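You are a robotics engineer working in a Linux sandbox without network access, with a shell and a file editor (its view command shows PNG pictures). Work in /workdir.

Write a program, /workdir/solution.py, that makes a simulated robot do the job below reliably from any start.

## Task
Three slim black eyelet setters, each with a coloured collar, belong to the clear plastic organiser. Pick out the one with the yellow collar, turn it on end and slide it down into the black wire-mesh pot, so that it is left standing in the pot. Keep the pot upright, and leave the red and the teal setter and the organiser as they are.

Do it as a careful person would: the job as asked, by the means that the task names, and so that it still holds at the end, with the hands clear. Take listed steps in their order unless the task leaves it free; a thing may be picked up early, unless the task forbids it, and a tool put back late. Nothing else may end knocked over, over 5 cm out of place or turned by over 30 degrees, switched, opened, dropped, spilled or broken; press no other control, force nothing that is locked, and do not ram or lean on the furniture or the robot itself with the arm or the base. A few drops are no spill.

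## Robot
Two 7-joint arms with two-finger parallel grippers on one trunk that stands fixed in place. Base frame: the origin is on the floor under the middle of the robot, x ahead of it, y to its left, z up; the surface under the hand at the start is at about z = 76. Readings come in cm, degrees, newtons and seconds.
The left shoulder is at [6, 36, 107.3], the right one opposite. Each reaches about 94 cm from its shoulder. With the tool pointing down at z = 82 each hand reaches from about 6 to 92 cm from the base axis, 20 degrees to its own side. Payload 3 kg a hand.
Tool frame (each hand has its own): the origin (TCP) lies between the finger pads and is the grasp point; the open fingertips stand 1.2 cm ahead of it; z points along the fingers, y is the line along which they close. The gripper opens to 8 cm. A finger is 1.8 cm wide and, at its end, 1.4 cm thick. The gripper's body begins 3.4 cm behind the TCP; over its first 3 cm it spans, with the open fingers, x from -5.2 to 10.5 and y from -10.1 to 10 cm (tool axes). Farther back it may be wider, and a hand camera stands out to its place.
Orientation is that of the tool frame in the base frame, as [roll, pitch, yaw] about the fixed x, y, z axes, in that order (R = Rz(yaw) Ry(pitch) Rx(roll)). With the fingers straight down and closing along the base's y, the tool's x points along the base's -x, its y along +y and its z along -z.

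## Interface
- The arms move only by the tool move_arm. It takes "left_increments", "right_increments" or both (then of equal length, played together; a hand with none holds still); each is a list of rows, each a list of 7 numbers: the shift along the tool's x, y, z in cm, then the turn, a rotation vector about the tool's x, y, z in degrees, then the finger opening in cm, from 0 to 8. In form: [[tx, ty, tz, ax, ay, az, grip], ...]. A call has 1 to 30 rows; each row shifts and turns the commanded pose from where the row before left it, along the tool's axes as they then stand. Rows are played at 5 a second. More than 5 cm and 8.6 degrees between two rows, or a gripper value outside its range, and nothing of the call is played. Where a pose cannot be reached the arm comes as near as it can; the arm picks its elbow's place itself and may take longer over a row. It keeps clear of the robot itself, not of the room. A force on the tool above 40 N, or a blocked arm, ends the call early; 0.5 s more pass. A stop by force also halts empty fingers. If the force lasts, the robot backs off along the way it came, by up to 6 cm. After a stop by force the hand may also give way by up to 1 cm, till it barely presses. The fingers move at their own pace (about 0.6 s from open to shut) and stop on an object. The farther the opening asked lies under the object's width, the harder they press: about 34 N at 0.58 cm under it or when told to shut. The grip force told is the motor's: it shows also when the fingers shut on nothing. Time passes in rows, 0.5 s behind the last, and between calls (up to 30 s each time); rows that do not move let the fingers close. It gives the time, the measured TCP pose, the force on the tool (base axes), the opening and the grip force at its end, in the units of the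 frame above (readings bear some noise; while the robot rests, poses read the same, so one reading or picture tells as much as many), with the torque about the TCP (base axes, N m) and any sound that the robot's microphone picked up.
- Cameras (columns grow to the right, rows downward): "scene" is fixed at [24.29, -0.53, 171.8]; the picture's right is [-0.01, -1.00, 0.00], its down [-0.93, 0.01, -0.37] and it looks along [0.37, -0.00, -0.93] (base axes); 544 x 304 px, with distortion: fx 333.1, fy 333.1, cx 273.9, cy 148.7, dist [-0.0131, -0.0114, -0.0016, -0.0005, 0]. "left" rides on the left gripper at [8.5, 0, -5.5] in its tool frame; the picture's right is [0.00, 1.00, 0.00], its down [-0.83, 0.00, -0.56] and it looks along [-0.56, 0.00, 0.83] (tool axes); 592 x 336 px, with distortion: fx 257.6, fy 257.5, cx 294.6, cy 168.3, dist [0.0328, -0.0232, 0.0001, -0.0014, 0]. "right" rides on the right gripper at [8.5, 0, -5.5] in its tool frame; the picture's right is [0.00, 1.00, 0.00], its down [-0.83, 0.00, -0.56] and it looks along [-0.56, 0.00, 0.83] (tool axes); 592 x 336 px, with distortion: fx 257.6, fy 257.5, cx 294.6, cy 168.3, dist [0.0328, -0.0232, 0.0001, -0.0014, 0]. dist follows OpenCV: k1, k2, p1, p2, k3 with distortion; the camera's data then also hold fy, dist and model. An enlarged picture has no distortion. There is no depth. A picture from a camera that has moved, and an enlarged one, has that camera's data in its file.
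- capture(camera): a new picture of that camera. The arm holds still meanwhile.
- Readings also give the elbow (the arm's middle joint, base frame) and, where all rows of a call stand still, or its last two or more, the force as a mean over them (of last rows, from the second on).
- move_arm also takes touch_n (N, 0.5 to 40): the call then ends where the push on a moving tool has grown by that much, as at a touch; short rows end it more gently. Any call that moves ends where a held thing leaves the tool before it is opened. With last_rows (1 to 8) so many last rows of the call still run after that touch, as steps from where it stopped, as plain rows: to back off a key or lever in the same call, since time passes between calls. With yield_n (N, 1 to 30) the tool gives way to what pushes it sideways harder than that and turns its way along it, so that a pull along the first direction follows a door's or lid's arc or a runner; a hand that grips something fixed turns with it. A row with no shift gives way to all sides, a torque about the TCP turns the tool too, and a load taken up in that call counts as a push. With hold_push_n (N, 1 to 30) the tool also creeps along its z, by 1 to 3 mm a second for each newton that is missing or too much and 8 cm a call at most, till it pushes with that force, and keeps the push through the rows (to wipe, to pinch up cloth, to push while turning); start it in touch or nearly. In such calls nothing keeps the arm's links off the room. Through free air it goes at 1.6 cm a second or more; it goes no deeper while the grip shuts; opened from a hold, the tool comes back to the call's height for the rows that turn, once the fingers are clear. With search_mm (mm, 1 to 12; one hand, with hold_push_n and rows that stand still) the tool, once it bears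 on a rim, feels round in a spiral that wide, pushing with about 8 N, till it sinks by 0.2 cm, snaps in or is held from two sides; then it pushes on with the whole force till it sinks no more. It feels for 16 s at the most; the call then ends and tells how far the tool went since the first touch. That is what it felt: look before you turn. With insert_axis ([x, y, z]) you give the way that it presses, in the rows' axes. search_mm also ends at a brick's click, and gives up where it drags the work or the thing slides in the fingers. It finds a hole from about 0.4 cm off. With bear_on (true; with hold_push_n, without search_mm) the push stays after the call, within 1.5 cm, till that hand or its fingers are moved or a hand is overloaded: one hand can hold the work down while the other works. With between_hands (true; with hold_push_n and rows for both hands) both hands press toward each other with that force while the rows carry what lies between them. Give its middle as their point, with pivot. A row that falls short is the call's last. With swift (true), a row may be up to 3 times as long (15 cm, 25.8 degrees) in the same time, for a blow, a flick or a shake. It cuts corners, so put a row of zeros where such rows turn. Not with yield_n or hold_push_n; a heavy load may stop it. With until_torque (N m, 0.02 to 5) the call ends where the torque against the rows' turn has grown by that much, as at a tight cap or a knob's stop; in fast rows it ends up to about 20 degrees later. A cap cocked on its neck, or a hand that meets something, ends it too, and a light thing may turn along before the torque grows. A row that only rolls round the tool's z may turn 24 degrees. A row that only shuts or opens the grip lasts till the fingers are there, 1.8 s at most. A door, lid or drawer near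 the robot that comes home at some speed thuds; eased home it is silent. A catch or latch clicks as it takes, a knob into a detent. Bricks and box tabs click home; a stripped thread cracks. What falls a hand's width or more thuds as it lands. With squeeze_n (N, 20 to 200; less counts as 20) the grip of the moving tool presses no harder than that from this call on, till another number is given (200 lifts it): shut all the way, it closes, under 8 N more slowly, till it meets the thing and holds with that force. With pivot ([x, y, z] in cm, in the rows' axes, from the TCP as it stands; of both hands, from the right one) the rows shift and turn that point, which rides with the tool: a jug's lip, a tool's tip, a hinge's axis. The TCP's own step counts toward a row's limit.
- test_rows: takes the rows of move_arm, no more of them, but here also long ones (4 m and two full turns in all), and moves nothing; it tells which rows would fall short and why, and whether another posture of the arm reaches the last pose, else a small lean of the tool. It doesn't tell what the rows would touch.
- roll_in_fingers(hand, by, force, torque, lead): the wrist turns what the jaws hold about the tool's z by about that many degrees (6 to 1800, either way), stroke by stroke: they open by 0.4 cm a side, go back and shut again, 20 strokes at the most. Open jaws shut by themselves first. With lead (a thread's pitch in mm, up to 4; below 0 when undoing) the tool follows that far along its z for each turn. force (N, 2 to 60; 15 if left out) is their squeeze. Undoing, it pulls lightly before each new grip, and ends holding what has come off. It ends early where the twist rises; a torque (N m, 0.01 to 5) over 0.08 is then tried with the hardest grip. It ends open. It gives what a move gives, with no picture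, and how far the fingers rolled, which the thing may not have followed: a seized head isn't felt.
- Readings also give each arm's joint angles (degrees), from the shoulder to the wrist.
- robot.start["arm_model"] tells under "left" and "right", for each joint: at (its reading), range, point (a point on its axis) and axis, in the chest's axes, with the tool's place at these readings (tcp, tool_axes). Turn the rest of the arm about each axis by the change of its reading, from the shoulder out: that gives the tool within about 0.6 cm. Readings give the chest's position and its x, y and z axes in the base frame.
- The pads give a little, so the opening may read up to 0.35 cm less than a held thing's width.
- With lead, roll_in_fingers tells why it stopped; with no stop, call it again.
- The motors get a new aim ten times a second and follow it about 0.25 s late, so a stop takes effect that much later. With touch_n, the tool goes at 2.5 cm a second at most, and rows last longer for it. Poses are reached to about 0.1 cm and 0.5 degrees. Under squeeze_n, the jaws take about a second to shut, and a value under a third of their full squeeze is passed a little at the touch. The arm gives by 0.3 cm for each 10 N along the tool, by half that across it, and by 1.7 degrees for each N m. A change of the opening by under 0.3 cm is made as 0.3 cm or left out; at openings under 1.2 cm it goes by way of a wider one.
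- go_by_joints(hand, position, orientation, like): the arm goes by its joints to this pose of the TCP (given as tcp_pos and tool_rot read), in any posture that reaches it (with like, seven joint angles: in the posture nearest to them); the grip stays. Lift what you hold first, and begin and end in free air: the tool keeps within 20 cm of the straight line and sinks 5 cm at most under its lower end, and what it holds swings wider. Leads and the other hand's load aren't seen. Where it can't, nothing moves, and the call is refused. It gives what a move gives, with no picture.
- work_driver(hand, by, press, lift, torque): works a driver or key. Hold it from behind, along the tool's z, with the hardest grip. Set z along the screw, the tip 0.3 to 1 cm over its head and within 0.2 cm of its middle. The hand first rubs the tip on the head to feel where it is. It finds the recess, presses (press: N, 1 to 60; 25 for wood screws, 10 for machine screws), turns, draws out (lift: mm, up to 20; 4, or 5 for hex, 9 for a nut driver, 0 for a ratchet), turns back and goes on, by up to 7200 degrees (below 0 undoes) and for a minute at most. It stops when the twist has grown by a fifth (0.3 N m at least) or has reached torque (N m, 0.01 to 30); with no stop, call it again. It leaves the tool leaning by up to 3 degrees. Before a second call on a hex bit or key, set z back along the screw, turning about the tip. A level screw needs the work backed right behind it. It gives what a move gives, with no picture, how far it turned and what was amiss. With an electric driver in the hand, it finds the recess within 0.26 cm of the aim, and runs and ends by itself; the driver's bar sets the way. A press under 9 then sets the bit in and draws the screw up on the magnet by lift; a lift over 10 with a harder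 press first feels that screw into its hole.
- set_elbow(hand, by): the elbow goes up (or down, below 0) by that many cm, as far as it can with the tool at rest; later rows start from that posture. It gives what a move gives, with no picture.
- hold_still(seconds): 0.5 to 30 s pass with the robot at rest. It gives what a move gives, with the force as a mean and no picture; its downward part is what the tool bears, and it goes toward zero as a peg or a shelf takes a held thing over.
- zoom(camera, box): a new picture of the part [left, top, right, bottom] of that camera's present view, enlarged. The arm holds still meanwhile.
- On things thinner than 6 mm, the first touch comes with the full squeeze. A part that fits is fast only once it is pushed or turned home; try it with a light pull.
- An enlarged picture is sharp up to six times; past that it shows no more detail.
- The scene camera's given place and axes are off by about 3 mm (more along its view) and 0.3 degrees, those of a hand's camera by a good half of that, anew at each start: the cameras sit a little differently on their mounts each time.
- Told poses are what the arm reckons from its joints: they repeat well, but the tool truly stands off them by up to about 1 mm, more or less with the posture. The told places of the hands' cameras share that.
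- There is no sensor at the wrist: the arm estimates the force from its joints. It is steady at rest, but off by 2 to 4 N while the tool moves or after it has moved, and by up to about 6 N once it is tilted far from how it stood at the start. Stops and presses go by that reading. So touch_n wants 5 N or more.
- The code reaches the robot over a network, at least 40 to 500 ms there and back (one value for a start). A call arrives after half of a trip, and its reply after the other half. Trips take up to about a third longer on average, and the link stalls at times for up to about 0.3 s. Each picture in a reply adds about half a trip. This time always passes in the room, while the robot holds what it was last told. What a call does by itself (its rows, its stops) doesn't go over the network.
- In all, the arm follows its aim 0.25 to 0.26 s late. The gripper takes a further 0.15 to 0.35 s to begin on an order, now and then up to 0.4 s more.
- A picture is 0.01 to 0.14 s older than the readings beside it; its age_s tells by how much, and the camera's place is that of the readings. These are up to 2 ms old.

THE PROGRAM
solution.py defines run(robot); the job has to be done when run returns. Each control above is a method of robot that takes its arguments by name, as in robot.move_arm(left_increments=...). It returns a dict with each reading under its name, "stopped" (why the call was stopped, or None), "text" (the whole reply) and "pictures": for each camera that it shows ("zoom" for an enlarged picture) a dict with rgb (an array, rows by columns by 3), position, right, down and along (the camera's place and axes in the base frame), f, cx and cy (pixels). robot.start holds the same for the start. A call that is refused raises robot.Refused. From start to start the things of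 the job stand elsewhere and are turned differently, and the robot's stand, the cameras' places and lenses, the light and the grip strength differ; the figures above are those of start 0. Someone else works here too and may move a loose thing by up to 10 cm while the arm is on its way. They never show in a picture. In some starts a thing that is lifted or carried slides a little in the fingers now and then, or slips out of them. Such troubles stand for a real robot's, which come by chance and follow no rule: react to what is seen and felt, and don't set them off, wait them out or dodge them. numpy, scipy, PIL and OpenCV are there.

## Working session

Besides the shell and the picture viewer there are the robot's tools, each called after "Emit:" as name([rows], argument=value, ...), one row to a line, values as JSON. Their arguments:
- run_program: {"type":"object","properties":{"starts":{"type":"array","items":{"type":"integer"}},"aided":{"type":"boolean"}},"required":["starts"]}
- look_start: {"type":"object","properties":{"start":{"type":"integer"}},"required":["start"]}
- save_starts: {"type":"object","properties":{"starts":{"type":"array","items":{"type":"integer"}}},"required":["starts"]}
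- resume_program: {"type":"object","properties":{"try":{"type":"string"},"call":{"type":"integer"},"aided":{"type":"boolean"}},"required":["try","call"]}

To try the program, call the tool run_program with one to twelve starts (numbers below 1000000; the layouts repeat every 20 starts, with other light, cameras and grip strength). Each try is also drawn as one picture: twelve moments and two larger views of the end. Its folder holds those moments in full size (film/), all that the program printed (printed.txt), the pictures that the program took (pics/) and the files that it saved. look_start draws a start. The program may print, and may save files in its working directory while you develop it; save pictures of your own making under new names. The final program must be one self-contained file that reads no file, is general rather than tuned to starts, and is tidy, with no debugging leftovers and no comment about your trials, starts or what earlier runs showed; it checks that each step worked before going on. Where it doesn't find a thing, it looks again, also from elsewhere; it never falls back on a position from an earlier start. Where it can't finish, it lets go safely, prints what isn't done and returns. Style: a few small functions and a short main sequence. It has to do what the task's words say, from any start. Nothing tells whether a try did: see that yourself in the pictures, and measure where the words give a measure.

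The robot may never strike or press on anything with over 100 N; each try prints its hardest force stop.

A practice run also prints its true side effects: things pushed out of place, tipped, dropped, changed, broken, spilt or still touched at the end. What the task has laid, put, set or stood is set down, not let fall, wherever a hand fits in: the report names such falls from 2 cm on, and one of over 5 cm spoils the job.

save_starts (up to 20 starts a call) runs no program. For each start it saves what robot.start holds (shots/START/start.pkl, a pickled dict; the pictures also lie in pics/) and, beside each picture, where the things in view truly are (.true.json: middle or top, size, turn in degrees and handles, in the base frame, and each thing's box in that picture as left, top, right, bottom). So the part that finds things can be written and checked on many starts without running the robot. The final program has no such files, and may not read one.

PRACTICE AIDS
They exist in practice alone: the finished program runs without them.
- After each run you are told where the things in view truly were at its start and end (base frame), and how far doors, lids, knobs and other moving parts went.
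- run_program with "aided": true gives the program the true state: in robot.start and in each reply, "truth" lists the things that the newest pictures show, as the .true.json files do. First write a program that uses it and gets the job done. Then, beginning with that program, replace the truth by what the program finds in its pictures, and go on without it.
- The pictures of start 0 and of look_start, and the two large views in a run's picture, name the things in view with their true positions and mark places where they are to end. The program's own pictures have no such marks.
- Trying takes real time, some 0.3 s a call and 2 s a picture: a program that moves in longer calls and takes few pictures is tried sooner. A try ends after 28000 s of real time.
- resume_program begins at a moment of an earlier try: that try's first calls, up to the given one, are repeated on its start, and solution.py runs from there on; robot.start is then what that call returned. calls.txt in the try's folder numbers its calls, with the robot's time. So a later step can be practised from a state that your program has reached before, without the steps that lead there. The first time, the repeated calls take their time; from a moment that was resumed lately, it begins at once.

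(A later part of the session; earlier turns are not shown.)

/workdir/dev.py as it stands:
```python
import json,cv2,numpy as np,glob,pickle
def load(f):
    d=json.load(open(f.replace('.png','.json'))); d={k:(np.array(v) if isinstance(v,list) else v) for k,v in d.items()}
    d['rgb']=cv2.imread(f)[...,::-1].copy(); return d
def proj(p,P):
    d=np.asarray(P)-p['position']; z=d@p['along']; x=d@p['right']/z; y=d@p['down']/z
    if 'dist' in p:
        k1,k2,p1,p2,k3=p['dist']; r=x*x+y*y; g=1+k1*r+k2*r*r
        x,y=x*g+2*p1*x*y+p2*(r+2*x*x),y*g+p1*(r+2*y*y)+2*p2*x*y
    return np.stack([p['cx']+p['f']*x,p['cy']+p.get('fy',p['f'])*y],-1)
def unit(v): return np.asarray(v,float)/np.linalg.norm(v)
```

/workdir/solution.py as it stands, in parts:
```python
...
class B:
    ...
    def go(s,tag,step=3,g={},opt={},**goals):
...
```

View /workdir/v/a.png

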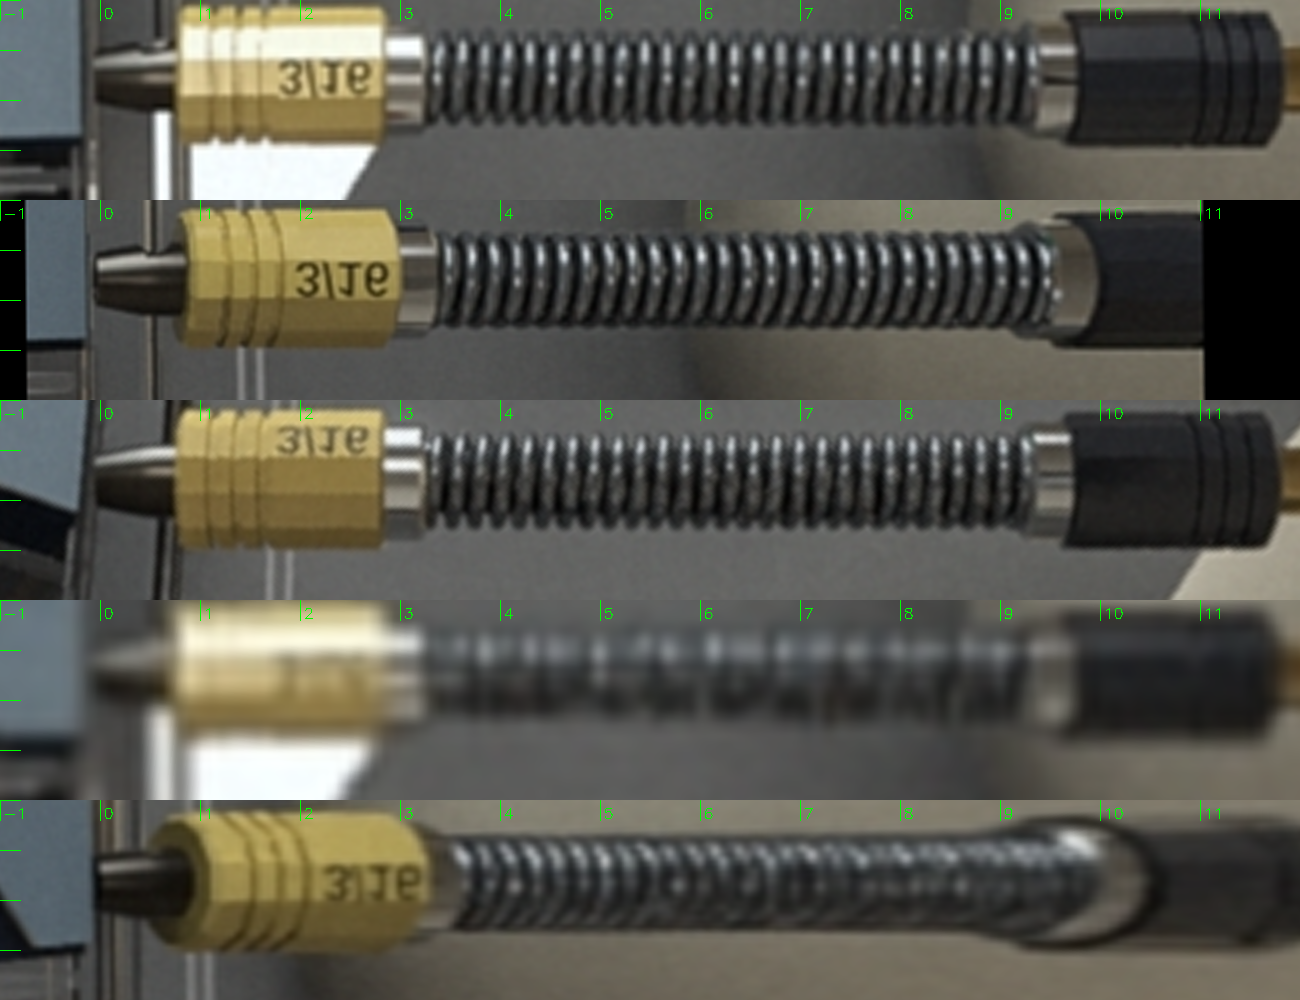

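View /workdir/v/b.png

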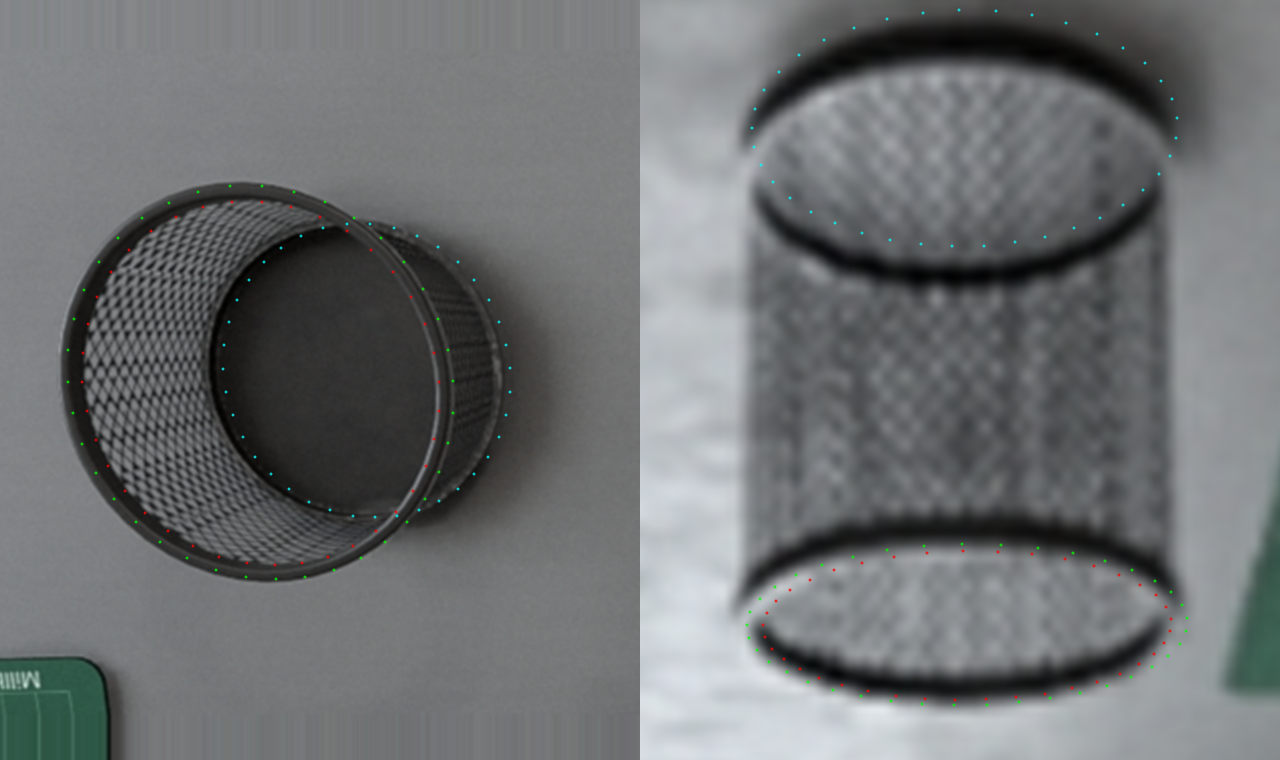

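```bash
cd /workdir; cat >> dev.py <<'E'
U0=unit([.837,.008,.548])
def start_truth(i):
    T={}
    for c in ['scene','left','right']:
        for t in json.load(open(f'shots/{i}/pics/000_{c}.true.json'))['things']: T[t['name']]=t
    return np.array(T['yellow eyelet setter']['centre'])-4.65*U0,np.array(T['tool pot']['centre'])
def start(i): return pickle.load(open(f'shots/{i}/start.pkl','rb'))
E
python3 - <<'E'
from dev import *
tiles=[]
for i in range(20):
    tip,pot=start_truth(i); s=start(i); out=f'{i:2d} '
    for c,p in s['pictures'].items():
        q=proj(p,tip+1.8*U0); im=p['rgb']
        t=cv2.getRectSubPix(im,(60,60),tuple(map(float,proj(p,tip+4*U0))))
        tiles.append(cv2.resize(t[...,::-1],None,fx=2.2,fy=2.2,interpolation=cv2.INTER_CUBIC))
        if 0<q[0]<im.shape[1] and 0<q[1]<im.shape[0]:
            v=np.log(cv2.getRectSubPix(im,(3,3),tuple(map(float,q))).reshape(-1,3).mean(0)+5)
            l=np.log(im.reshape(-1,3)+5.); a=l[:,0]-l[:,1]; b=l[:,1]-l[:,2]
            out+=f' {c[0]}: a{v[0]-v[1]:.2f} b{v[1]-v[2]:.2f} G{np.exp(v[1]):.0f} (wb {np.median(a):.2f} {np.median(b):.2f})'
    print(out)
cv2.imwrite('v/a.png',np.vstack([np.hstack(tiles[k:k+12]) for k in range(0,60,12)]))
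E
```

```text
 0  s: a0.09 b0.19 G169 (wb 0.04 0.04) r: a0.17 b0.55 G124 (wb 0.03 0.01) l: a0.15 b0.53 G113 (wb 0.00 0.01)
 1  s: a0.05 b0.29 G178 (wb -0.01 0.02) r: a0.11 b0.56 G193 (wb -0.01 0.03) l: a0.14 b0.56 G128 (wb 0.01 0.02)
 2  s: a0.19 b0.40 G88 (wb 0.07 0.04) r: a0.12 b0.52 G138 (wb 0.00 0.01) l: a0.19 b0.58 G102 (wb 0.03 0.02)
 3  s: a0.12 b0.41 G135 (wb 0.02 0.03) r: a0.18 b0.62 G133 (wb 0.04 0.08) l: a0.14 b0.58 G122 (wb -0.01 0.03)
 4  s: a0.14 b0.37 G128 (wb 0.05 0.07) r: a0.11 b0.57 G230 (wb 0.00 0.04) l: a0.16 b0.56 G169 (wb 0.05 0.08)
 5  s: a0.04 b0.20 G172 (wb -0.03 0.00) r: a0.14 b0.56 G152 (wb -0.01 -0.01) l: a0.12 b0.50 G123 (wb -0.01 0.00)
 6  s: a0.03 b0.23 G221 (wb 0.03 0.05) r: a0.10 b0.59 G222 (wb -0.01 0.07) l: a0.20 b0.68 G116 (wb 0.08 0.09)
 7  s: a0.08 b0.37 G128 (wb 0.04 0.07) r: a0.11 b0.54 G223 (wb 0.06 0.06) l: a0.17 b0.58 G130 (wb 0.03 0.05)
 8  s: a0.10 b0.38 G106 (wb -0.01 0.02) r: a0.13 b0.54 G207 (wb 0.00 0.02) l: a0.18 b0.59 G102 (wb 0.00 0.00)
 9  s: a0.07 b0.23 G192 (wb 0.05 0.07) r: a0.15 b0.59 G171 (wb 0.03 0.07) l: a0.11 b0.51 G202 (wb 0.02 0.05)
10  s: a0.04 b0.17 G116 (wb 0.05 0.06) r: a0.09 b0.51 G144 (wb -0.03 0.01) l: a0.13 b0.54 G166 (wb 0.04 0.06)
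11  s: a0.10 b0.37 G169 (wb 0.03 0.04) r: a0.19 b0.58 G179 (wb 0.07 0.06) l: a0.19 b0.61 G110 (wb 0.07 0.05)
12  s: a0.07 b0.23 G213 (wb 0.03 0.02) r: a0.07 b0.52 G175 (wb -0.05 -0.02) l: a0.18 b0.59 G110 (wb 0.01 0.04)
13  s: a0.08 b0.19 G174 (wb 0.05 0.03) r: a0.13 b0.51 G187 (wb 0.01 -0.01) l: a0.18 b0.54 G139 (wb 0.05 0.03)
14  s: a0.07 b0.17 G161 (wb 0.04 0.05) r: a0.15 b0.56 G153 (wb 0.03 0.06) l: a0.16 b0.56 G127 (wb 0.02 0.07)
15  s: a0.17 b0.41 G116 (wb 0.09 0.09) r: a0.21 b0.66 G163 (wb 0.11 0.12) l: a0.20 b0.70 G97 (wb 0.03 0.10)
16  s: a0.14 b0.28 G95 (wb 0.09 0.10) r: a0.18 b0.58 G163 (wb 0.05 0.08) l: a0.21 b0.57 G160 (wb 0.08 0.10)
17  s: a0.04 b0.25 G199 (wb 0.01 0.04) r: a0.15 b0.55 G170 (wb 0.03 0.02) l: a0.15 b0.53 G150 (wb 0.04 0.03)
18  s: a0.15 b0.38 G143 (wb 0.11 0.11) r: a0.15 b0.56 G149 (wb 0.04 0.06) l: a0.21 b0.64 G133 (wb 0.09 0.07)
19  s: a0.04 b0.21 G197 (wb 0.04 0.06) r: a0.10 b0.50 G208 (wb 0.00 0.03) l: a0.12 b0.47 G165 (wb 0.02 0.04)
```

View /workdir/v/a.png

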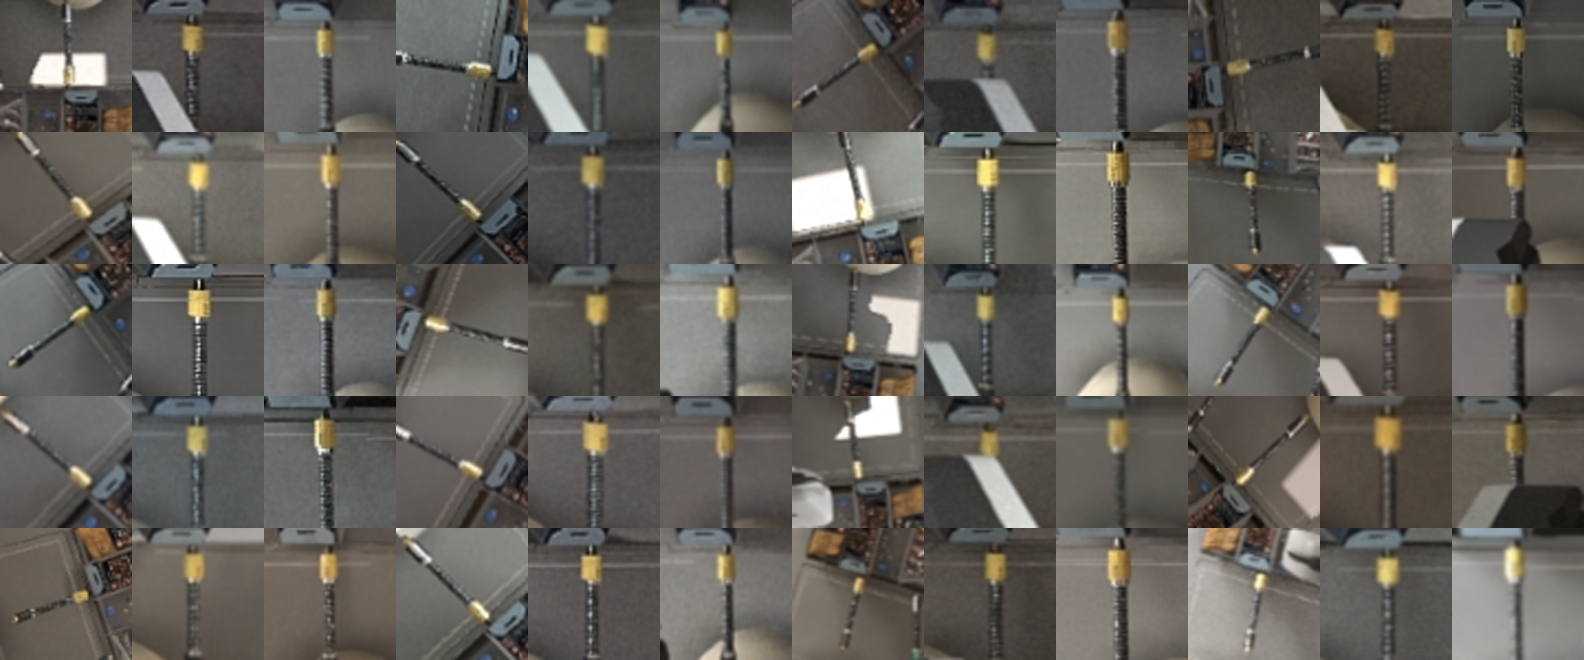

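```bash
cd /workdir; cat > part_see.py <<'E'
"""Stand the yellow-collared eyelet setter in the wire-mesh pot.

One hand picks the setter up by its middle and passes it to the other, which takes
it end-on by its grip, lowers it to the pot's floor and lets go.  Lengths are in cm.
"""
from collections import namedtuple

import cv2
import numpy as np
from scipy import ndimage
from scipy.spatial.transform import Rotation

TABLE_Z = 76.0
POT_RADIUS, POT_HEIGHT, POT_FLOOR = 3.9, 9.8, 0.35
# The setter's parts: from and to (measured from its tip), and radius.
COLLAR, SPRING, GRIP = (0.8, 2.85, 0.69), (3.3, 9.3, 0.47), (9.7, 11.8, 0.69)
COLLAR_AT, LENGTH = 1.82, 12.5
X, Y, Z = np.eye(3)

Setter = namedtuple("Setter", "collar axis score")  # the axis runs from tip to grip


def unit(v):
    return v / np.maximum(np.linalg.norm(v, axis=-1, keepdims=True), 1e-9)


def point_on(setter, distance):
    """The point of the setter's axis at this distance from its tip."""
    return setter.collar + (distance - COLLAR_AT) * setter.axis


def ring(radius, count):
    angle = np.arange(count) * 2 * np.pi / count
    return radius * np.stack([np.cos(angle), np.sin(angle), 0 * angle], -1)


# ---------------------------------------------------------------- seeing

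class View:
    """A picture with its camera, as maps of yellowness and of log brightness."""

    def __init__(self, picture):
        self.position = np.asarray(picture["position"], float)
        self.axes = np.array([picture[k] for k in ("right", "down", "along")], float)
        self.focal = np.array([picture["f"], picture.get("fy", picture["f"])])
        self.centre = np.array([picture["cx"], picture["cy"]])
        self.k1, self.k2 = picture.get("dist", (0, 0))[:2]
        log = np.log(cv2.GaussianBlur(picture["rgb"].astype(np.float32), (0, 0), 0.6) + 5)
        self.light = log.mean(axis=2)
        tint = log[..., :2] - log[..., 1:]
        tint -= np.clip(np.median(tint, axis=(0, 1)), -0.05, 0.1)
        red, yellow = tint[..., 0], tint[..., 1]
        self.yellow = (np.clip((yellow - 0.1) / 0.35, 0, 1)
                       * np.clip(2 - np.abs(red - 0.23 * yellow) / 0.09, 0, 1)
                       * np.clip((self.light - 3.3) / 0.4, 0, 1))

    def sample(self, image, points):
        """The image's values at points of the room; NaN outside the picture."""
        local = (points - self.position) @ self.axes.T
        flat = local[..., :2] / np.maximum(local[..., 2:], 1e-3)
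        r2 = np.minimum((flat ** 2).sum(-1, keepdims=True), 2)
        pixel = flat * (1 + self.k1 * r2 + self.k2 * r2 ** 2) * self.focal + self.centre
        return ndimage.map_coordinates(image, [pixel[..., 1], pixel[..., 0]], order=1, cval=np.nan)

    def ray(self, pixel):
        flat = (pixel - self.centre) / self.focal
        r2 = flat @ flat
        return unit(np.append(flat / (1 + self.k1 * r2 + self.k2 * r2 ** 2), 1) @ self.axes)

    def pixel_size(self, points):
        return np.linalg.norm(points - self.position, axis=-1, keepdims=True) / self.focal[0]


def outline_step(view, image, collars, axes, part, blur):
    """Image just inside minus just outside the outline of a part, for many poses at once."""
    start, end, radius = part
    middle = collars + ((start + end) / 2 - COLLAR_AT) * axes
    sight = unit(middle - view.position)
    side = unit(np.cross(axes, sight))
    ahead = np.cross(sight, side)
    bulge = np.cross(side, axes) * np.sign(-(axes * sight).sum(-1, keepdims=True))
    half = (end - start) / 2 * axes
    gap = np.clip(1.3 * view.pixel_size(middle), blur, 0.9 * radius + blur / 2)
    places = [(k * half + s * radius * side, s * side)
              for k in np.linspace(-0.75, 0.75, 3 if part != SPRING else 9) for s in (-1, 1)]
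    if part != SPRING:
        places += [(e * (half - 0.8 * radius * bulge) + s * 0.55 * radius * side, e * ahead)
                   for e in (-1, 1) for s in (-1, 1)]
    edge, normal = np.moveaxis(np.array(places), 1, 0)
    return np.nan_to_num(view.sample(image, middle + edge - np.minimum(gap, radius) * normal)
                         - view.sample(image, middle + edge + gap * normal))


def collar_score(view, collars, axes, blur):
    return outline_step(view, view.yellow, collars, axes, COLLAR, blur).mean(0)


def setter_score(view, collars, axes, blur):
    """From 0 to 1: a yellow collar, a slim shaft and a dark grip at these poses."""
    spring, grip = (np.tanh(-outline_step(view, view.light, collars, axes, part, blur) / 0.4).mean(0)
                    for part in (SPRING, GRIP))
    collar = np.maximum(collar_score(view, collars, axes, blur), 0)
    body = np.maximum(0.45 * spring + 0.55 * grip, 0)
    return (collar + body) / 4 + collar * body / 2


def climb(score, guess, spread, rounds=14):
    """The parameters near a guess that maximise score(parameters, blur), and their score."""
    random = np.random.default_rng(0)
    best, cover = np.asarray(guess, float), np.diag(np.square(spread))
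    for blur in np.geomspace(0.45, 0.12, rounds):
        tries = np.vstack([best, random.multivariate_normal(best, cover, 400)])
        elite = tries[np.argsort(score(tries, blur))[-40:]]
        cover = 0.8 * np.cov(elite.T) + 0.25 * cover
        best = elite.mean(0)
    return best, float(score(best[None], 0.2)[0])


def refine_setter(views, guess):
    def score(poses, blur):
        return np.mean([setter_score(v, poses[:, :3], unit(poses[:, 3:]), blur) for v in views], 0)
    pose, value = climb(score, np.append(guess.collar, guess.axis), [0.4] * 3 + [0.07] * 3)
    return Setter(pose[:3], unit(pose[3:]), value)


def yellow_spots(views, count):
    """Places above the table at which the views agree on a yellow spot of a collar's size."""
    spots = []
    for view in views:
        labels, n = ndimage.label(cv2.GaussianBlur(view.yellow, (0, 0), 1.2) > 0.4)
        for row, column in ndimage.center_of_mass(view.yellow, labels, range(1, n + 1)):
            ray = view.ray(np.array([column, row]))
            line = view.position + np.arange(6, 120, 0.4)[:, None] * ray
            line = line[np.abs(line[:, 2] - TABLE_Z - 7) < 7]
            if len(line) == 0:
                continue
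            value = 0
            for other in views:
                core, around = (other.sample(other.yellow, line[:, None] + ring(r, 8) @ other.axes)
                                for r in (0.35, 1.8))
                value += np.sqrt(np.maximum(np.nan_to_num(core.mean(1) - 1.5 * around.mean(1)), 0))
            spots.append((value.max(), line[value.argmax()]))
    kept = []
    for _, spot in sorted(spots, key=lambda s: -s[0]):
        if all(np.linalg.norm(spot - other) > 1 for other in kept):
            kept.append(spot)
    return kept[:count]


def find_setter(views, ignore=()):
    """The best-fitting setter in these views, or None."""
    height = np.linspace(-1, 1, 2000)
    turn = np.arange(2000) * np.pi * (3 - np.sqrt(5))
    axes = np.stack([np.cos(turn), np.sin(turn), 0 * turn], -1) * np.sqrt(1 - height ** 2)[:, None]
    axes[:, 2] = height
    guesses = []
    for spot in yellow_spots(views, 12):
        if all(np.linalg.norm(spot - place) > 2 for place in ignore):
            value = np.mean([setter_score(v, spot[None], axes, 0.5) for v in views], 0)
            value[spot[2] + (LENGTH - COLLAR_AT) * height < TABLE_Z - 1] = 0
            guesses.append(Setter(spot, axes[value.argmax()], value.max()))
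    fits = [refine_setter(views, g) for g in sorted(guesses, key=lambda g: -g.score)[:3]]
    return max(fits, key=lambda fit: fit.score, default=None)


def pot_score(view, feet, blur):
    """From 0 to 1: a thin dark rim above a dark round floor, for pots at these places."""
    def light(radius, height):
        outward = ring(1, 32)
        return view.sample(view.light, feet[:, None] + radius * outward + height * Z)

    def darker(dark, bright):
        return np.nan_to_num(np.tanh((bright - dark) / 0.3)).mean(1)

    gap = (0.25 + np.maximum(blur, 1.2 * view.pixel_size(feet)))[:, None]
    rim = light(POT_RADIUS, POT_HEIGHT - 0.3)
    outer = darker(rim, light(POT_RADIUS + gap, POT_HEIGHT - 0.3))
    inner = darker(rim, light(POT_RADIUS - gap, POT_HEIGHT - 0.3))
    floor = darker(light(POT_RADIUS - gap / 2, POT_FLOOR), light(POT_RADIUS + gap, POT_FLOOR))
    middle = darker(light(POT_RADIUS / 2, POT_FLOOR), light(POT_RADIUS * 2, POT_FLOOR))
    return (np.maximum(outer, 0) * np.maximum(floor + middle, 0) / 2) ** 0.5 * 0.7 + 0.6 * inner


def find_pot(views, middle, reach):
    """The place of the pot's foot within reach of a point, and how well it fits."""
    steps = np.arange(-reach, reach, 0.5)
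    feet = np.stack(np.meshgrid(middle[0] + steps, middle[1] + steps, [TABLE_Z]), -1)[:, :, 0]
    maps = [np.array([pot_score(v, row, 0.35) for row in feet]) for v in views]
    value = np.mean([ndimage.maximum_filter(np.maximum(m, 0) ** 2, 3) for m in maps], 0)
    guess = feet.reshape(-1, 3)[ndimage.uniform_filter(value, 3).argmax()]

    def score(places, blur):
        places = np.column_stack([places, np.full(len(places), TABLE_Z)])
        return np.max([pot_score(v, places, blur) for v in views], 0)
    place, value = climb(score, guess[:2], [0.4, 0.4], rounds=6)
    return np.append(place, TABLE_Z), value
E
cat > t1.py <<'E'
from dev import *
import part_see as S, time, sys
for i in range(20):
    tip,pot=start_truth(i); s=start(i); V=[S.View(s['pictures'][c]) for c in ('left','right','scene')]
    t=time.time(); f=S.find_setter(V); t1=time.time()-t
    g=S.find_setter(V,[f.collar,tip+1.82*U0])
    t=time.time(); p,v=S.find_pot(V,[60,0],50); t2=time.time()-t
    print(i,np.round(f.collar-tip-1.82*U0,1),round(np.degrees(np.arccos(f.axis@U0))),'sc %.2f 2nd %.2f'%(f.score,g.score),np.round(g.collar),'t%.1f'%t1,'| pot',np.round((p-pot)[:2],2),'%.2f t%.1f'%(v,t2),[round(float(S.pot_score(w,p[None],.2)[0]),2) for w in V])
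E
python3 t1.py
```

```text
0 [ 0.  -0.4 -0.3] 13 sc 0.38 2nd 0.15 [81. 64. 78.] t1.8 | pot [-0.07  0.  ] 0.93 t2.8 [0.93, 0.65, 0.14]
1 [-0.4 -0.  -0. ] 22 sc 0.36 2nd 0.28 [103. -47.  77.] t1.1 | pot [0.26 0.27] 0.98 t2.9 [0.02, 0.15, 0.98]
2 [-0.2 -0.3 -0.2] 6 sc 0.41 2nd 0.19 [73.  1. 89.] t1.2 | pot [ 0.49 -0.64] 0.70 t2.9 [0.0, 0.21, 0.7]
3 [ 0.2 -0.  -0.2] 1 sc 0.46 2nd 0.17 [69. 22. 77.] t1.2 | pot [-0.03  0.13] 0.87 t3.1 [0.13, 0.87, 0.05]
4 [ 0.2  0.1 -0.1] 1 sc 0.39 2nd 0.16 [60. 56. 76.] t1.4 | pot [-0.07  0.06] 0.76 t3.1 [0.0, 0.76, 0.18]
5 [ 0.2  0.  -0.2] 1 sc 0.38 2nd 0.20 [78. 65. 82.] t1.4 | pot [0.03 0.24] 0.92 t4.5 [0.92, 0.19, 0.14]
6 [-0.  -0.2 -0.1] 1 sc 0.54 2nd 0.17 [70. 57. 87.] t1.2 | pot [ 0.61 -0.09] 0.58 t3.9 [-0.05, -0.02, 0.58]
7 [-0.2  0.   0.1] 1 sc 0.36 2nd 0.19 [77. 52. 84.] t1.3 | pot [0.   0.39] 0.71 t3.2 [0.22, 0.71, 0.22]
8 [-0.1 -0.2  0.1] 1 sc 0.56 2nd 0.30 [ 97. -47.  78.] t1.4 | pot [-0.2 -0.2] 0.83 t3.0 [0.0, 0.0, 0.83]
9 [0.2 0.2 0.1] 1 sc 0.42 2nd 0.17 [69. 22. 78.] t1.7 | pot [25.5  17.72] 0.40 t3.8 [0.08, 0.07, 0.4]
10 [ 0.4 -0.2 -0.3] 2 sc 0.38 2nd 0.20 [86.  8. 79.] t1.3 | pot [ 0.15 -0.1 ] 1.05 t3.4 [1.05, 0.56, 0.02]
11 [-0.3  0.1  0.1] 1 sc 0.52 2nd 0.19 [ 92. -43.  78.] t1.7 | pot [-0.15  0.32] 0.79 t3.7 [0.0, 0.79, 0.27]
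12 [ 0.  -0.2  0.1] 0 sc 0.40 2nd 0.15 [60.  3. 79.] t1.4 | pot [28.    8.16] 0.33 t5.3 [0.21, 0.04, 0.33]
13 [0.4 0.1 0. ] 1 sc 0.37 2nd 0.15 [71.  4. 78.] t2.0 | pot [0.72 0.59] 0.67 t4.0 [0.0, -0.13, 0.67]
14 [-0.1 -0.2  0.1] 1 sc 0.26 2nd 0.18 [83. 55. 82.] t1.3 | pot [0.38 0.29] 0.76 t3.0 [0.0, 0.76, 0.43]
15 [ 0.1 -0.1  0.2] 1 sc 0.34 2nd 0.20 [66.  8. 78.] t1.2 | pot [-0.12 -0.75] 0.51 t3.1 [0.0, 0.0, 0.51]
16 [ 0.2 -0.1 -0.6] 1 sc 0.35 2nd 0.20 [65.  4. 79.] t1.2 | pot [0.2  1.38] 0.63 t3.3 [0.0, 0.0, 0.63]
17 [ 0.   0.1 -0.3] 0 sc 0.45 2nd 0.20 [69. 22. 77.] t1.6 | pot [-0.32  0.28] 0.67 t3.8 [0.67, 0.17, 0.65]
18 [-0.2  0.1  0.4] 1 sc 0.51 2nd 0.22 [77. 59. 84.] t1.6 | pot [32.73  6.22] 0.41 t4.3 [0.02, 0.23, 0.41]
19 [-0.3 -0.2  0.3] 1 sc 0.30 2nd 0.21 [72. 60. 82.] t1.7 | pot [0.28 0.84] 0.63 t3.5 [0.0, 0.03, 0.63]
```

```bash
cd /workdir; cat > t2.py <<'E'
from dev import *
import part_see as S
tiles=[]
for i in range(20):
    tip,pot=start_truth(i); s=start(i); p=s['pictures']['scene']; v=S.View(p); pot[2]=76
    st=np.arange(-2,2,.1); F=pot+np.stack(np.meshgrid(st,st,[0]),-1).reshape(-1,3)
    sc=S.pot_score(v,F,.35); b=F[sc.argmax()]
    print(i,round(sc.max(),2),np.round(b-pot,1)[:2],end=' | ')
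    c=proj(p,pot+[0,0,5]); t=cv2.getRectSubPix(p['rgb'][...,::-1].copy(),(60,60),tuple(map(float,c))); t=cv2.resize(t,None,fx=4,fy=4,interpolation=cv2.INTER_CUBIC)
    for h,col in((9.5,(0,255,0)),(.35,(255,255,0))):
        for q in proj(p,b+S.ring(3.9,12)+[0,0,h]): cv2.circle(t,tuple(np.round((q-c+30)*4-.5).astype(int)),1,col,-1)
    tiles.append(t)
cv2.imwrite('v/a.png',np.vstack([np.hstack(tiles[k:k+5]) for k in range(0,20,5)]))
E
python3 t2.py
```

```text
0 0.52 [ 0.7 -0.3] | 1 0.98 [0.2 0.3] | 2 0.69 [ 0.5 -0.6] | 3 0.33 [1.  1.3] | 4 0.69 [ 0.4 -0.4] | 5 0.69 [0.6 0.5] | 6 0.58 [ 0.6 -0.1] | 7 0.65 [-0.2 -0.1] | 8 0.83 [-0.2 -0.2] | 9 0.51 [-0.7 -0.2] | 10 0.47 [0.2 1.2] | 11 0.66 [0.4 0.2] | 12 0.47 [0.1 0.3] | 13 0.67 [0.7 0.6] | 14 0.47 [0.6 0.2] | 15 0.49 [-0.1 -0.8] | 16 0.63 [0.2 1.4] | 17 0.66 [-0.4  0.2] | 18 0.48 [ 0.9 -0.2] | 19 0.62 [0.3 0.8] | 
```

View /workdir/v/a.png

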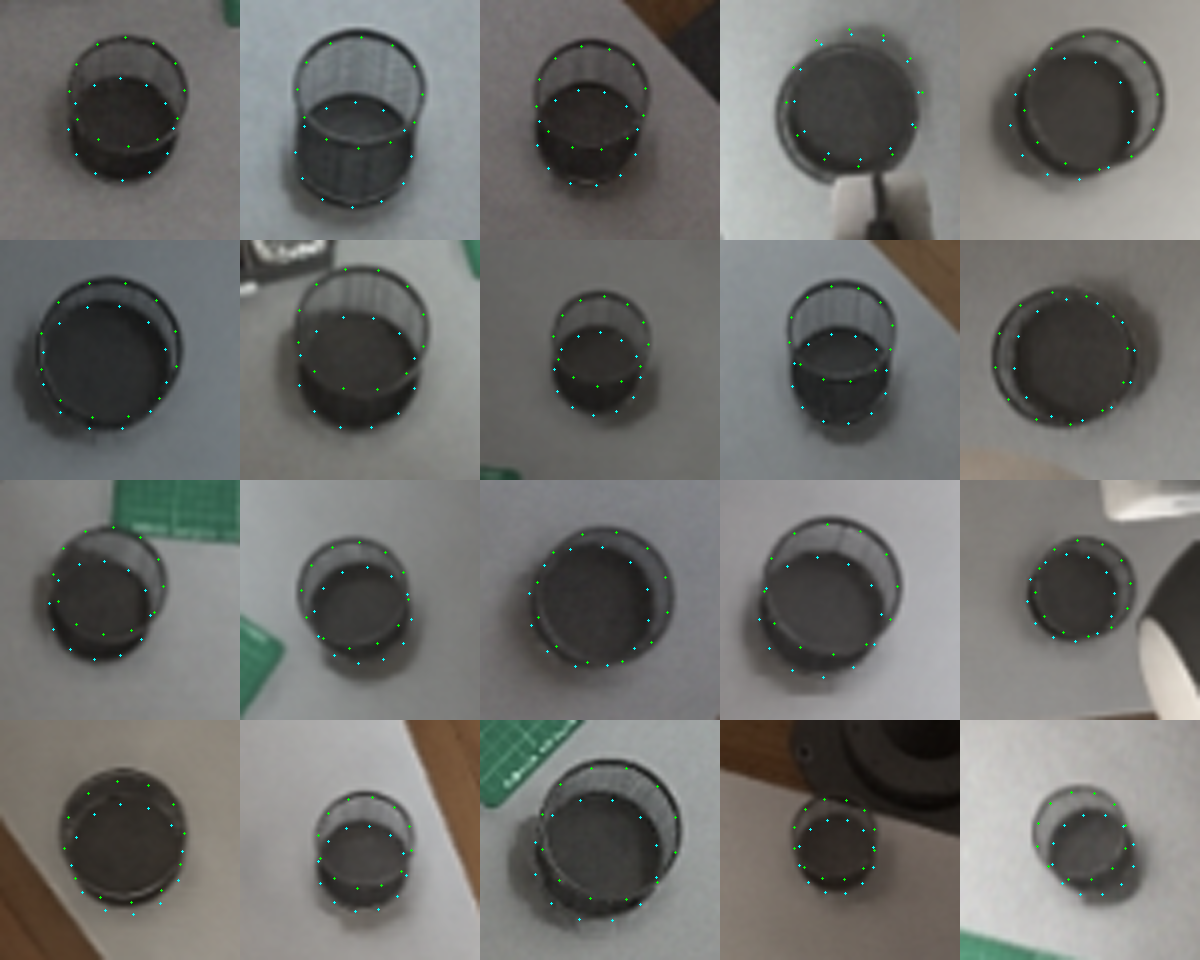

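```bash
cd /workdir; python3 - <<'E'
import re
s=open('part_see.py').read()
i=s.index('def find_pot')
s=s[:i]+'''def find_pot(view, middle, reach):
    """The best-fitting pot within reach of a point."""
    def score(places, blur):
        return pot_score(view, np.column_stack([places, np.full(len(places), TABLE_Z)]), blur)
    steps = np.arange(-reach, reach, 0.5)
    grid = np.stack(np.meshgrid(middle[0] + steps, middle[1] + steps), -1)
    guess = grid.reshape(-1, 2)[np.argmax([score(row, 0.4) for row in grid])]
    place, value = climb(score, guess, [0.3, 0.3], rounds=6)
    return Pot(np.append(place, TABLE_Z), value)


def fit_held(views, position, rotation, guess):
    """The setter's pose in the fingers.  The pads leave it free to slide along its axis and to
    turn between them.  A hold is (distance from the tip, depth in the jaws, angle from tool z)."""
    def poses(holds):
        ahead = np.sin(holds[:, 2:3]) * X + np.cos(holds[:, 2:3]) * Z
        collars = (holds[:, :1] - COLLAR_AT) * ahead + holds[:, 1:2] * np.cross(ahead, Y) + holds[:, 3:] * Y
        return position + rotation.apply(collars), -rotation.apply(ahead)

    def score(holds, blur):
        seen = np.mean([collar_score(v, *poses(holds), blur) for v in views], 0)
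        return seen - 0.01 * (((holds - guess) / [1.5, 0.25, 0.3, 0.5]) ** 2).sum(1)
    guess = np.append(guess, 0)
    hold, value = climb(score, guess, [0.8, 0.15, 0.2, 0.15])
    collar, axis = poses(hold[None])
    return Setter(collar[0], axis[0], value), hold
'''
s=s.replace('''Setter = namedtuple("Setter", "collar axis score")  # the axis runs from tip to grip
''','''Setter = namedtuple("Setter", "collar axis score")  # the axis runs from tip to grip
Pot = namedtuple("Pot", "foot score")
''')
open('part_see.py','w').write(s)
E
cat > t3.py <<'E'
from dev import *
import part_see as S
from scipy.spatial.transform import Rotation as Rot
np.set_printoptions(precision=2,suppress=True,linewidth=200)
N=np.cross(U0,[0,1,0]); B=np.array([U0,[0,1,0],N])
def tru(e):
    T=e['T']; c=np.array(T['yellow eyelet setter']['centre']); u=unit(T['yellow setter grip']['axis']); return c-2.83*u,u
for i in range(1,9):
    L=pickle.load(open(f'runs/004_start{i}/log.pkl','rb')); D={}
    for e in L: D.setdefault(e['tag'],[]).append(e); e['v']=S.View(e['r']['pictures'][e['cam']])
    tip,pot=start_truth(i); C=tip+1.82*U0
    o=[e['v'] for e in D['orbit']]; sv=D['survey'][0]['v']; pre=D['pre'][0]['v']
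    out=f'{i}'
    for vs in (o,[o[1],sv],o+[pre]):
        f=S.find_setter(vs); out+=f" {B@(S.point_on(f,5)-tip-5*U0)} {np.degrees(np.arccos(min(1,f.axis@U0))):.1f} s{f.score:.2f} |"
    out+=' pre %.2f'%S.refine_setter([pre],f).score
    print(out)
    out='    '
    for tag,h,g,extra in(('lift','left',[4.2,.8,np.pi/2],[]),('carry','left',[4.2,.8,np.pi/2],[]),('carry','left',[4.2,.8,np.pi/2],['watch']),('over','right',[9,0,0],[])):
        e=D[tag][0]; r=e['r'] if h+'_tcp_pos' in e['r'] else None
        if r is None:
            v=e['v']; R=Rot.align_vectors(v.axes,[[0,1,0],[-.8265,0,-.5628],[-.5628,0,.8265]])[0]; p=v.position-R.apply([8.5,0,-5.5])
        else: p=np.array(r[h+'_tcp_pos']); R=Rot.from_euler('xyz',r[h+'_tool_rot'],degrees=True)
        f,hold=S.fit_held([e['v']]+[D[t][0]['v'] for t in extra],p,R,g); c,u=tru(e)
        s=11 if h=='left' else 0
        out+=f" {R.inv().apply(S.point_on(f,s)-c-(s-1.82)*u)} s{f.score:.2f}|"
    p=S.find_pot(D['over'][0]['v'],pot,14); q=S.find_pot(D['down'][0]['v'],pot,14); w=S.find_pot(D['up'][0]['v'],pot,14)
    print(out,'pot',(p.foot-pot)[:2],'%.2f'%p.score,(q.foot-pot)[:2],'%.2f %.2f'%(q.score,w.score))
print(list(D['over'][0]['r']))
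E
python3 t3.py
```

```text
1 [-0.19 -0.02  0.01] 3.6 s0.45 | [-0.11  0.02  0.12] 1.4 s0.56 | [-0.2  -0.01  0.09] 6.0 s0.48 | pre 0.66
     [ 1.09 -0.03 -5.14] s0.77| [ 0.86 -0.11 -5.13] s0.89| [ 0.37 -0.02 -0.61] s0.61| [ 2.23 -0.09 -2.15] s0.66| pot [ 0.04 -0.07] 0.83 [ 0.12 -0.1 ] 0.56 0.85
2 [-0.31 -0.1  -0.1 ] 1.3 s0.62 | [-0.28 -0.01  0.09] 0.1 s0.62 | [-0.29 -0.07 -0.11] 0.7 s0.61 | pre 0.62
     [ 1.09 -0.06 -4.84] s0.85| [ 1.02 -0.16 -4.75] s0.87| [ 0.41 -0.14 -3.66] s0.58| [ 2.06 -0.16 -2.17] s0.65| pot [ 0.4  -0.26] 0.80 [ 0.39 -0.23] 0.73 0.82
3 [-0.02 -0.02 -0.07] 1.1 s0.64 | [-0.05 -0.06 -0.14] 2.3 s0.61 | [-0.04 -0.03 -0.07] 1.9 s0.63 | pre 0.60
     [ 0.67 -0.   -4.83] s0.88| [ 0.47  0.18 -5.12] s0.90| [ 0.56  0.14 -1.09] s0.51| [ 2.32  0.01 -1.97] s0.69| pot [0.08 0.21] 0.84 [0.08 0.13] 0.72 0.79
4 [-0.13  0.04 -0.11] 0.4 s0.61 | [-0.13  0.29  0.4 ] 2.8 s0.69 | [-0.16  0.05 -0.11] 1.3 s0.60 | pre 0.64
     [ 1.4   0.06 -5.4 ] s0.75| [ 0.83 -0.06 -4.91] s0.84| [ 0.6   0.   -0.01] s0.56| [ 2.43 -0.18 -2.15] s0.64| pot [ 0.   -0.07] 0.79 [ 0.06 -0.12] 0.69 0.87
5 [-0.16  0.   -0.17] 0.8 s0.68 | [-0.14  0.09  0.03] 1.0 s0.62 | [-0.16 -0.01 -0.13] 0.7 s0.64 | pre 0.61
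     [ 1.67  0.04 -5.35] s0.86| [ 0.65 -0.03 -4.38] s0.88| [ 0.68  0.06 -0.11] s0.53| [ 2.12 -0.2  -1.71] s0.63| pot [ 0.1  -0.17] 0.75 [ 0.13 -0.23] 0.55 0.86
6 [-0.1  -0.03 -0.02] 1.3 s0.66 | [-0.15  0.13  0.47] 1.0 s0.67 | [-0.28 -0.   -0.15] 1.9 s0.60 | pre 0.55
     [ 0.88 -0.   -4.92] s0.72| [ 1.31  0.15 -5.39] s0.77| [0.43 0.08 0.19] s0.55| [ 2.13  0.01 -2.22] s0.69| pot [0.34 0.08] 0.83 [-0.26 -0.06] 0.50 0.64
7 [-0.08  0.21 -0.16] 1.5 s0.44 | [-0.04  0.4   0.68] 2.0 s0.54 | [-0.12  0.19 -0.1 ] 1.4 s0.50 | pre 0.63
     [-0.4   0.11 -3.46] s0.72| [ 0.77  0.3  -5.18] s0.79| [0.61 0.27 0.01] s0.57| [ 2.13  0.14 -1.82] s0.62| pot [ 0.15 -0.  ] 0.73 [0.26 0.04] 0.52 0.74
8 [-0.01 -0.16 -0.38] 3.9 s0.58 | [-0.05  0.15  0.68] 2.0 s0.71 | [-0.08 -0.07 -0.27] 1.4 s0.60 | pre 0.63
     [ 1.17 -0.02 -5.3 ] s0.74| [ 0.64  0.01 -4.75] s0.83| [0.45 0.08 0.01] s0.59| [ 2.19  0.03 -1.97] s0.63| pot [0.06 0.08] 0.77 [0.08 0.03] 0.63 0.80
['stopped', 'text', 'taken', 'pictures']
```

```bash
cd /workdir; sed -i 's/half - 0.8 \* radius \* bulge/half + 0.8 * radius * bulge/' part_see.py; python3 t3.py; cat >> dev.py <<'E'
def draw(p,f,S,size=160,k=2):
    c=proj(p,S.point_on(f,5.5)); im=cv2.getRectSubPix(p['rgb'][...,::-1].copy(),(size,int(size*1.3)),tuple(map(float,c))); im=cv2.resize(im,None,fx=k,fy=k,interpolation=cv2.INTER_CUBIC)
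    a=unit(np.cross(f.axis,[.3,.5,.8])); b=np.cross(f.axis,a); t=np.linspace(0,6.28,30)[:,None]
    for s0,s1,r in (S.COLLAR,S.GRIP):
        P=np.vstack([S.point_on(f,s)+r*(np.cos(t)*a+np.sin(t)*b) for s in(s0,s1)])
        q=(proj(p,P)-c+[size/2,int(size*1.3)/2])*k-.5
        if np.abs(q).max()<5000: cv2.polylines(im,[np.round(cv2.convexHull(q.astype(np.float32))).astype(np.int32)],True,(0,255,0),1)
    return im
E
cat > t4.py <<'E'
from dev import *
import part_see as S
T=[]
for i in (1,4,7,8):
    L=pickle.load(open(f'runs/004_start{i}/log.pkl','rb')); P=[e['r']['pictures'][e['cam']] for e in L if e['tag'] in('orbit','pre')]
    f=S.find_setter([S.View(p) for p in P[:2]])
    T+=[draw(p,f,S,140) for p in P]
cv2.imwrite('v/a.png',np.vstack([np.hstack(T[k:k+6]) for k in (0,6)]))
E
python3 t4.py
```

```text
1 [-0.25 -0.04 -0.21] 14.7 s0.47 | [-0.15 -0.01  0.02] 1.7 s0.57 | [-0.13  0.02  0.04] 1.5 s0.54 | pre 0.80
     [0.56 0.01 1.57] s0.95| [ 0.13 -0.05  1.45] s0.83| [-0.06 -0.1   0.37] s0.68| [-1.05 -0.1   2.11] s0.77| pot [ 0.04 -0.07] 0.83 [ 0.12 -0.1 ] 0.56 0.85
2 [-0.26 -0.11 -0.17] 2.1 s0.65 | [-0.28 -0.07 -0.08] 3.3 s0.63 | [-0.19 -0.07 -0.06] 0.9 s0.66 | pre 0.85
     [ 0.11 -0.02  0.41] s0.93| [-0.26 -0.12  0.06] s0.85| [-0.36 -0.12  0.89] s0.65| [-0.94 -0.28  0.92] s0.73| pot [ 0.4  -0.26] 0.80 [ 0.39 -0.23] 0.73 0.82
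3 [ 0.01 -0.02 -0.02] 1.6 s0.66 | [-0.06 -0.05 -0.12] 2.4 s0.64 | [0.04 0.01 0.01] 0.8 s0.67 | pre 0.77
     [ 0.14 -0.03  1.33] s0.94| [ 0.05  0.14 -0.24] s0.87| [0.28 0.13 0.08] s0.65| [-0.59  0.03  1.21] s0.75| pot [0.08 0.21] 0.84 [0.08 0.13] 0.72 0.79
4 [-0.11  0.05 -0.09] 0.8 s0.63 | [-0.16  0.14  0.03] 2.0 s0.67 | [-0.1   0.08 -0.05] 0.7 s0.65 | pre 0.78
     [-0.16  0.06  0.38] s0.94| [-0.15 -0.    1.13] s0.82| [-0.1  -0.05  0.72] s0.69| [-0.49 -0.2   0.93] s0.70| pot [ 0.   -0.07] 0.79 [ 0.06 -0.12] 0.69 0.87
5 [-0.16  0.   -0.21] 0.8 s0.70 | [-0.17  0.03 -0.15] 2.0 s0.60 | [-0.11  0.03 -0.12] 1.1 s0.67 | pre 0.74
     [0.31 0.06 1.4 ] s0.94| [ 1.39 -0.03 -5.16] s0.80| [ 0.14 -0.06  0.46] s0.60| [-0.97 -0.25  1.85] s0.70| pot [ 0.1  -0.17] 0.75 [ 0.13 -0.23] 0.55 0.86
6 [-0.22 -0.05  0.03] 2.0 s0.68 | [-0.19  0.08  0.35] 2.6 s0.70 | [-0.25  0.01 -0.1 ] 0.8 s0.66 | pre 0.67
     [0.62 0.03 1.27] s0.95| [-0.64  0.12  0.59] s0.93| [-0.34  0.12  0.74] s0.64| [-1.15 -0.08  2.08] s0.71| pot [0.34 0.08] 0.83 [-0.26 -0.06] 0.50 0.64
7 [-0.01  0.2  -0.08] 1.6 s0.50 | [-0.03  0.22  0.25] 1.6 s0.53 | [-0.    0.19 -0.1 ] 0.9 s0.59 | pre 0.79
     [0.54 0.1  1.22] s0.88| [-0.79  0.26  0.47] s0.91| [0.09 0.26 0.38] s0.70| [-0.95  0.05  1.78] s0.73| pot [ 0.15 -0.  ] 0.73 [0.26 0.04] 0.52 0.74
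8 [-0.01 -0.07 -0.15] 2.8 s0.59 | [-0.08  0.01  0.3 ] 2.3 s0.70 | [-0.01 -0.04 -0.1 ] 0.8 s0.66 | pre 0.88
     [-0.02  0.    0.57] s0.92| [-0.78  0.02 -0.17] s0.89| [-0.01 -0.01  0.55] s0.67| [-0.96 -0.05  1.56] s0.73| pot [0.06 0.08] 0.77 [0.08 0.03] 0.63 0.80
['stopped', 'text', 'taken', 'pictures']
```

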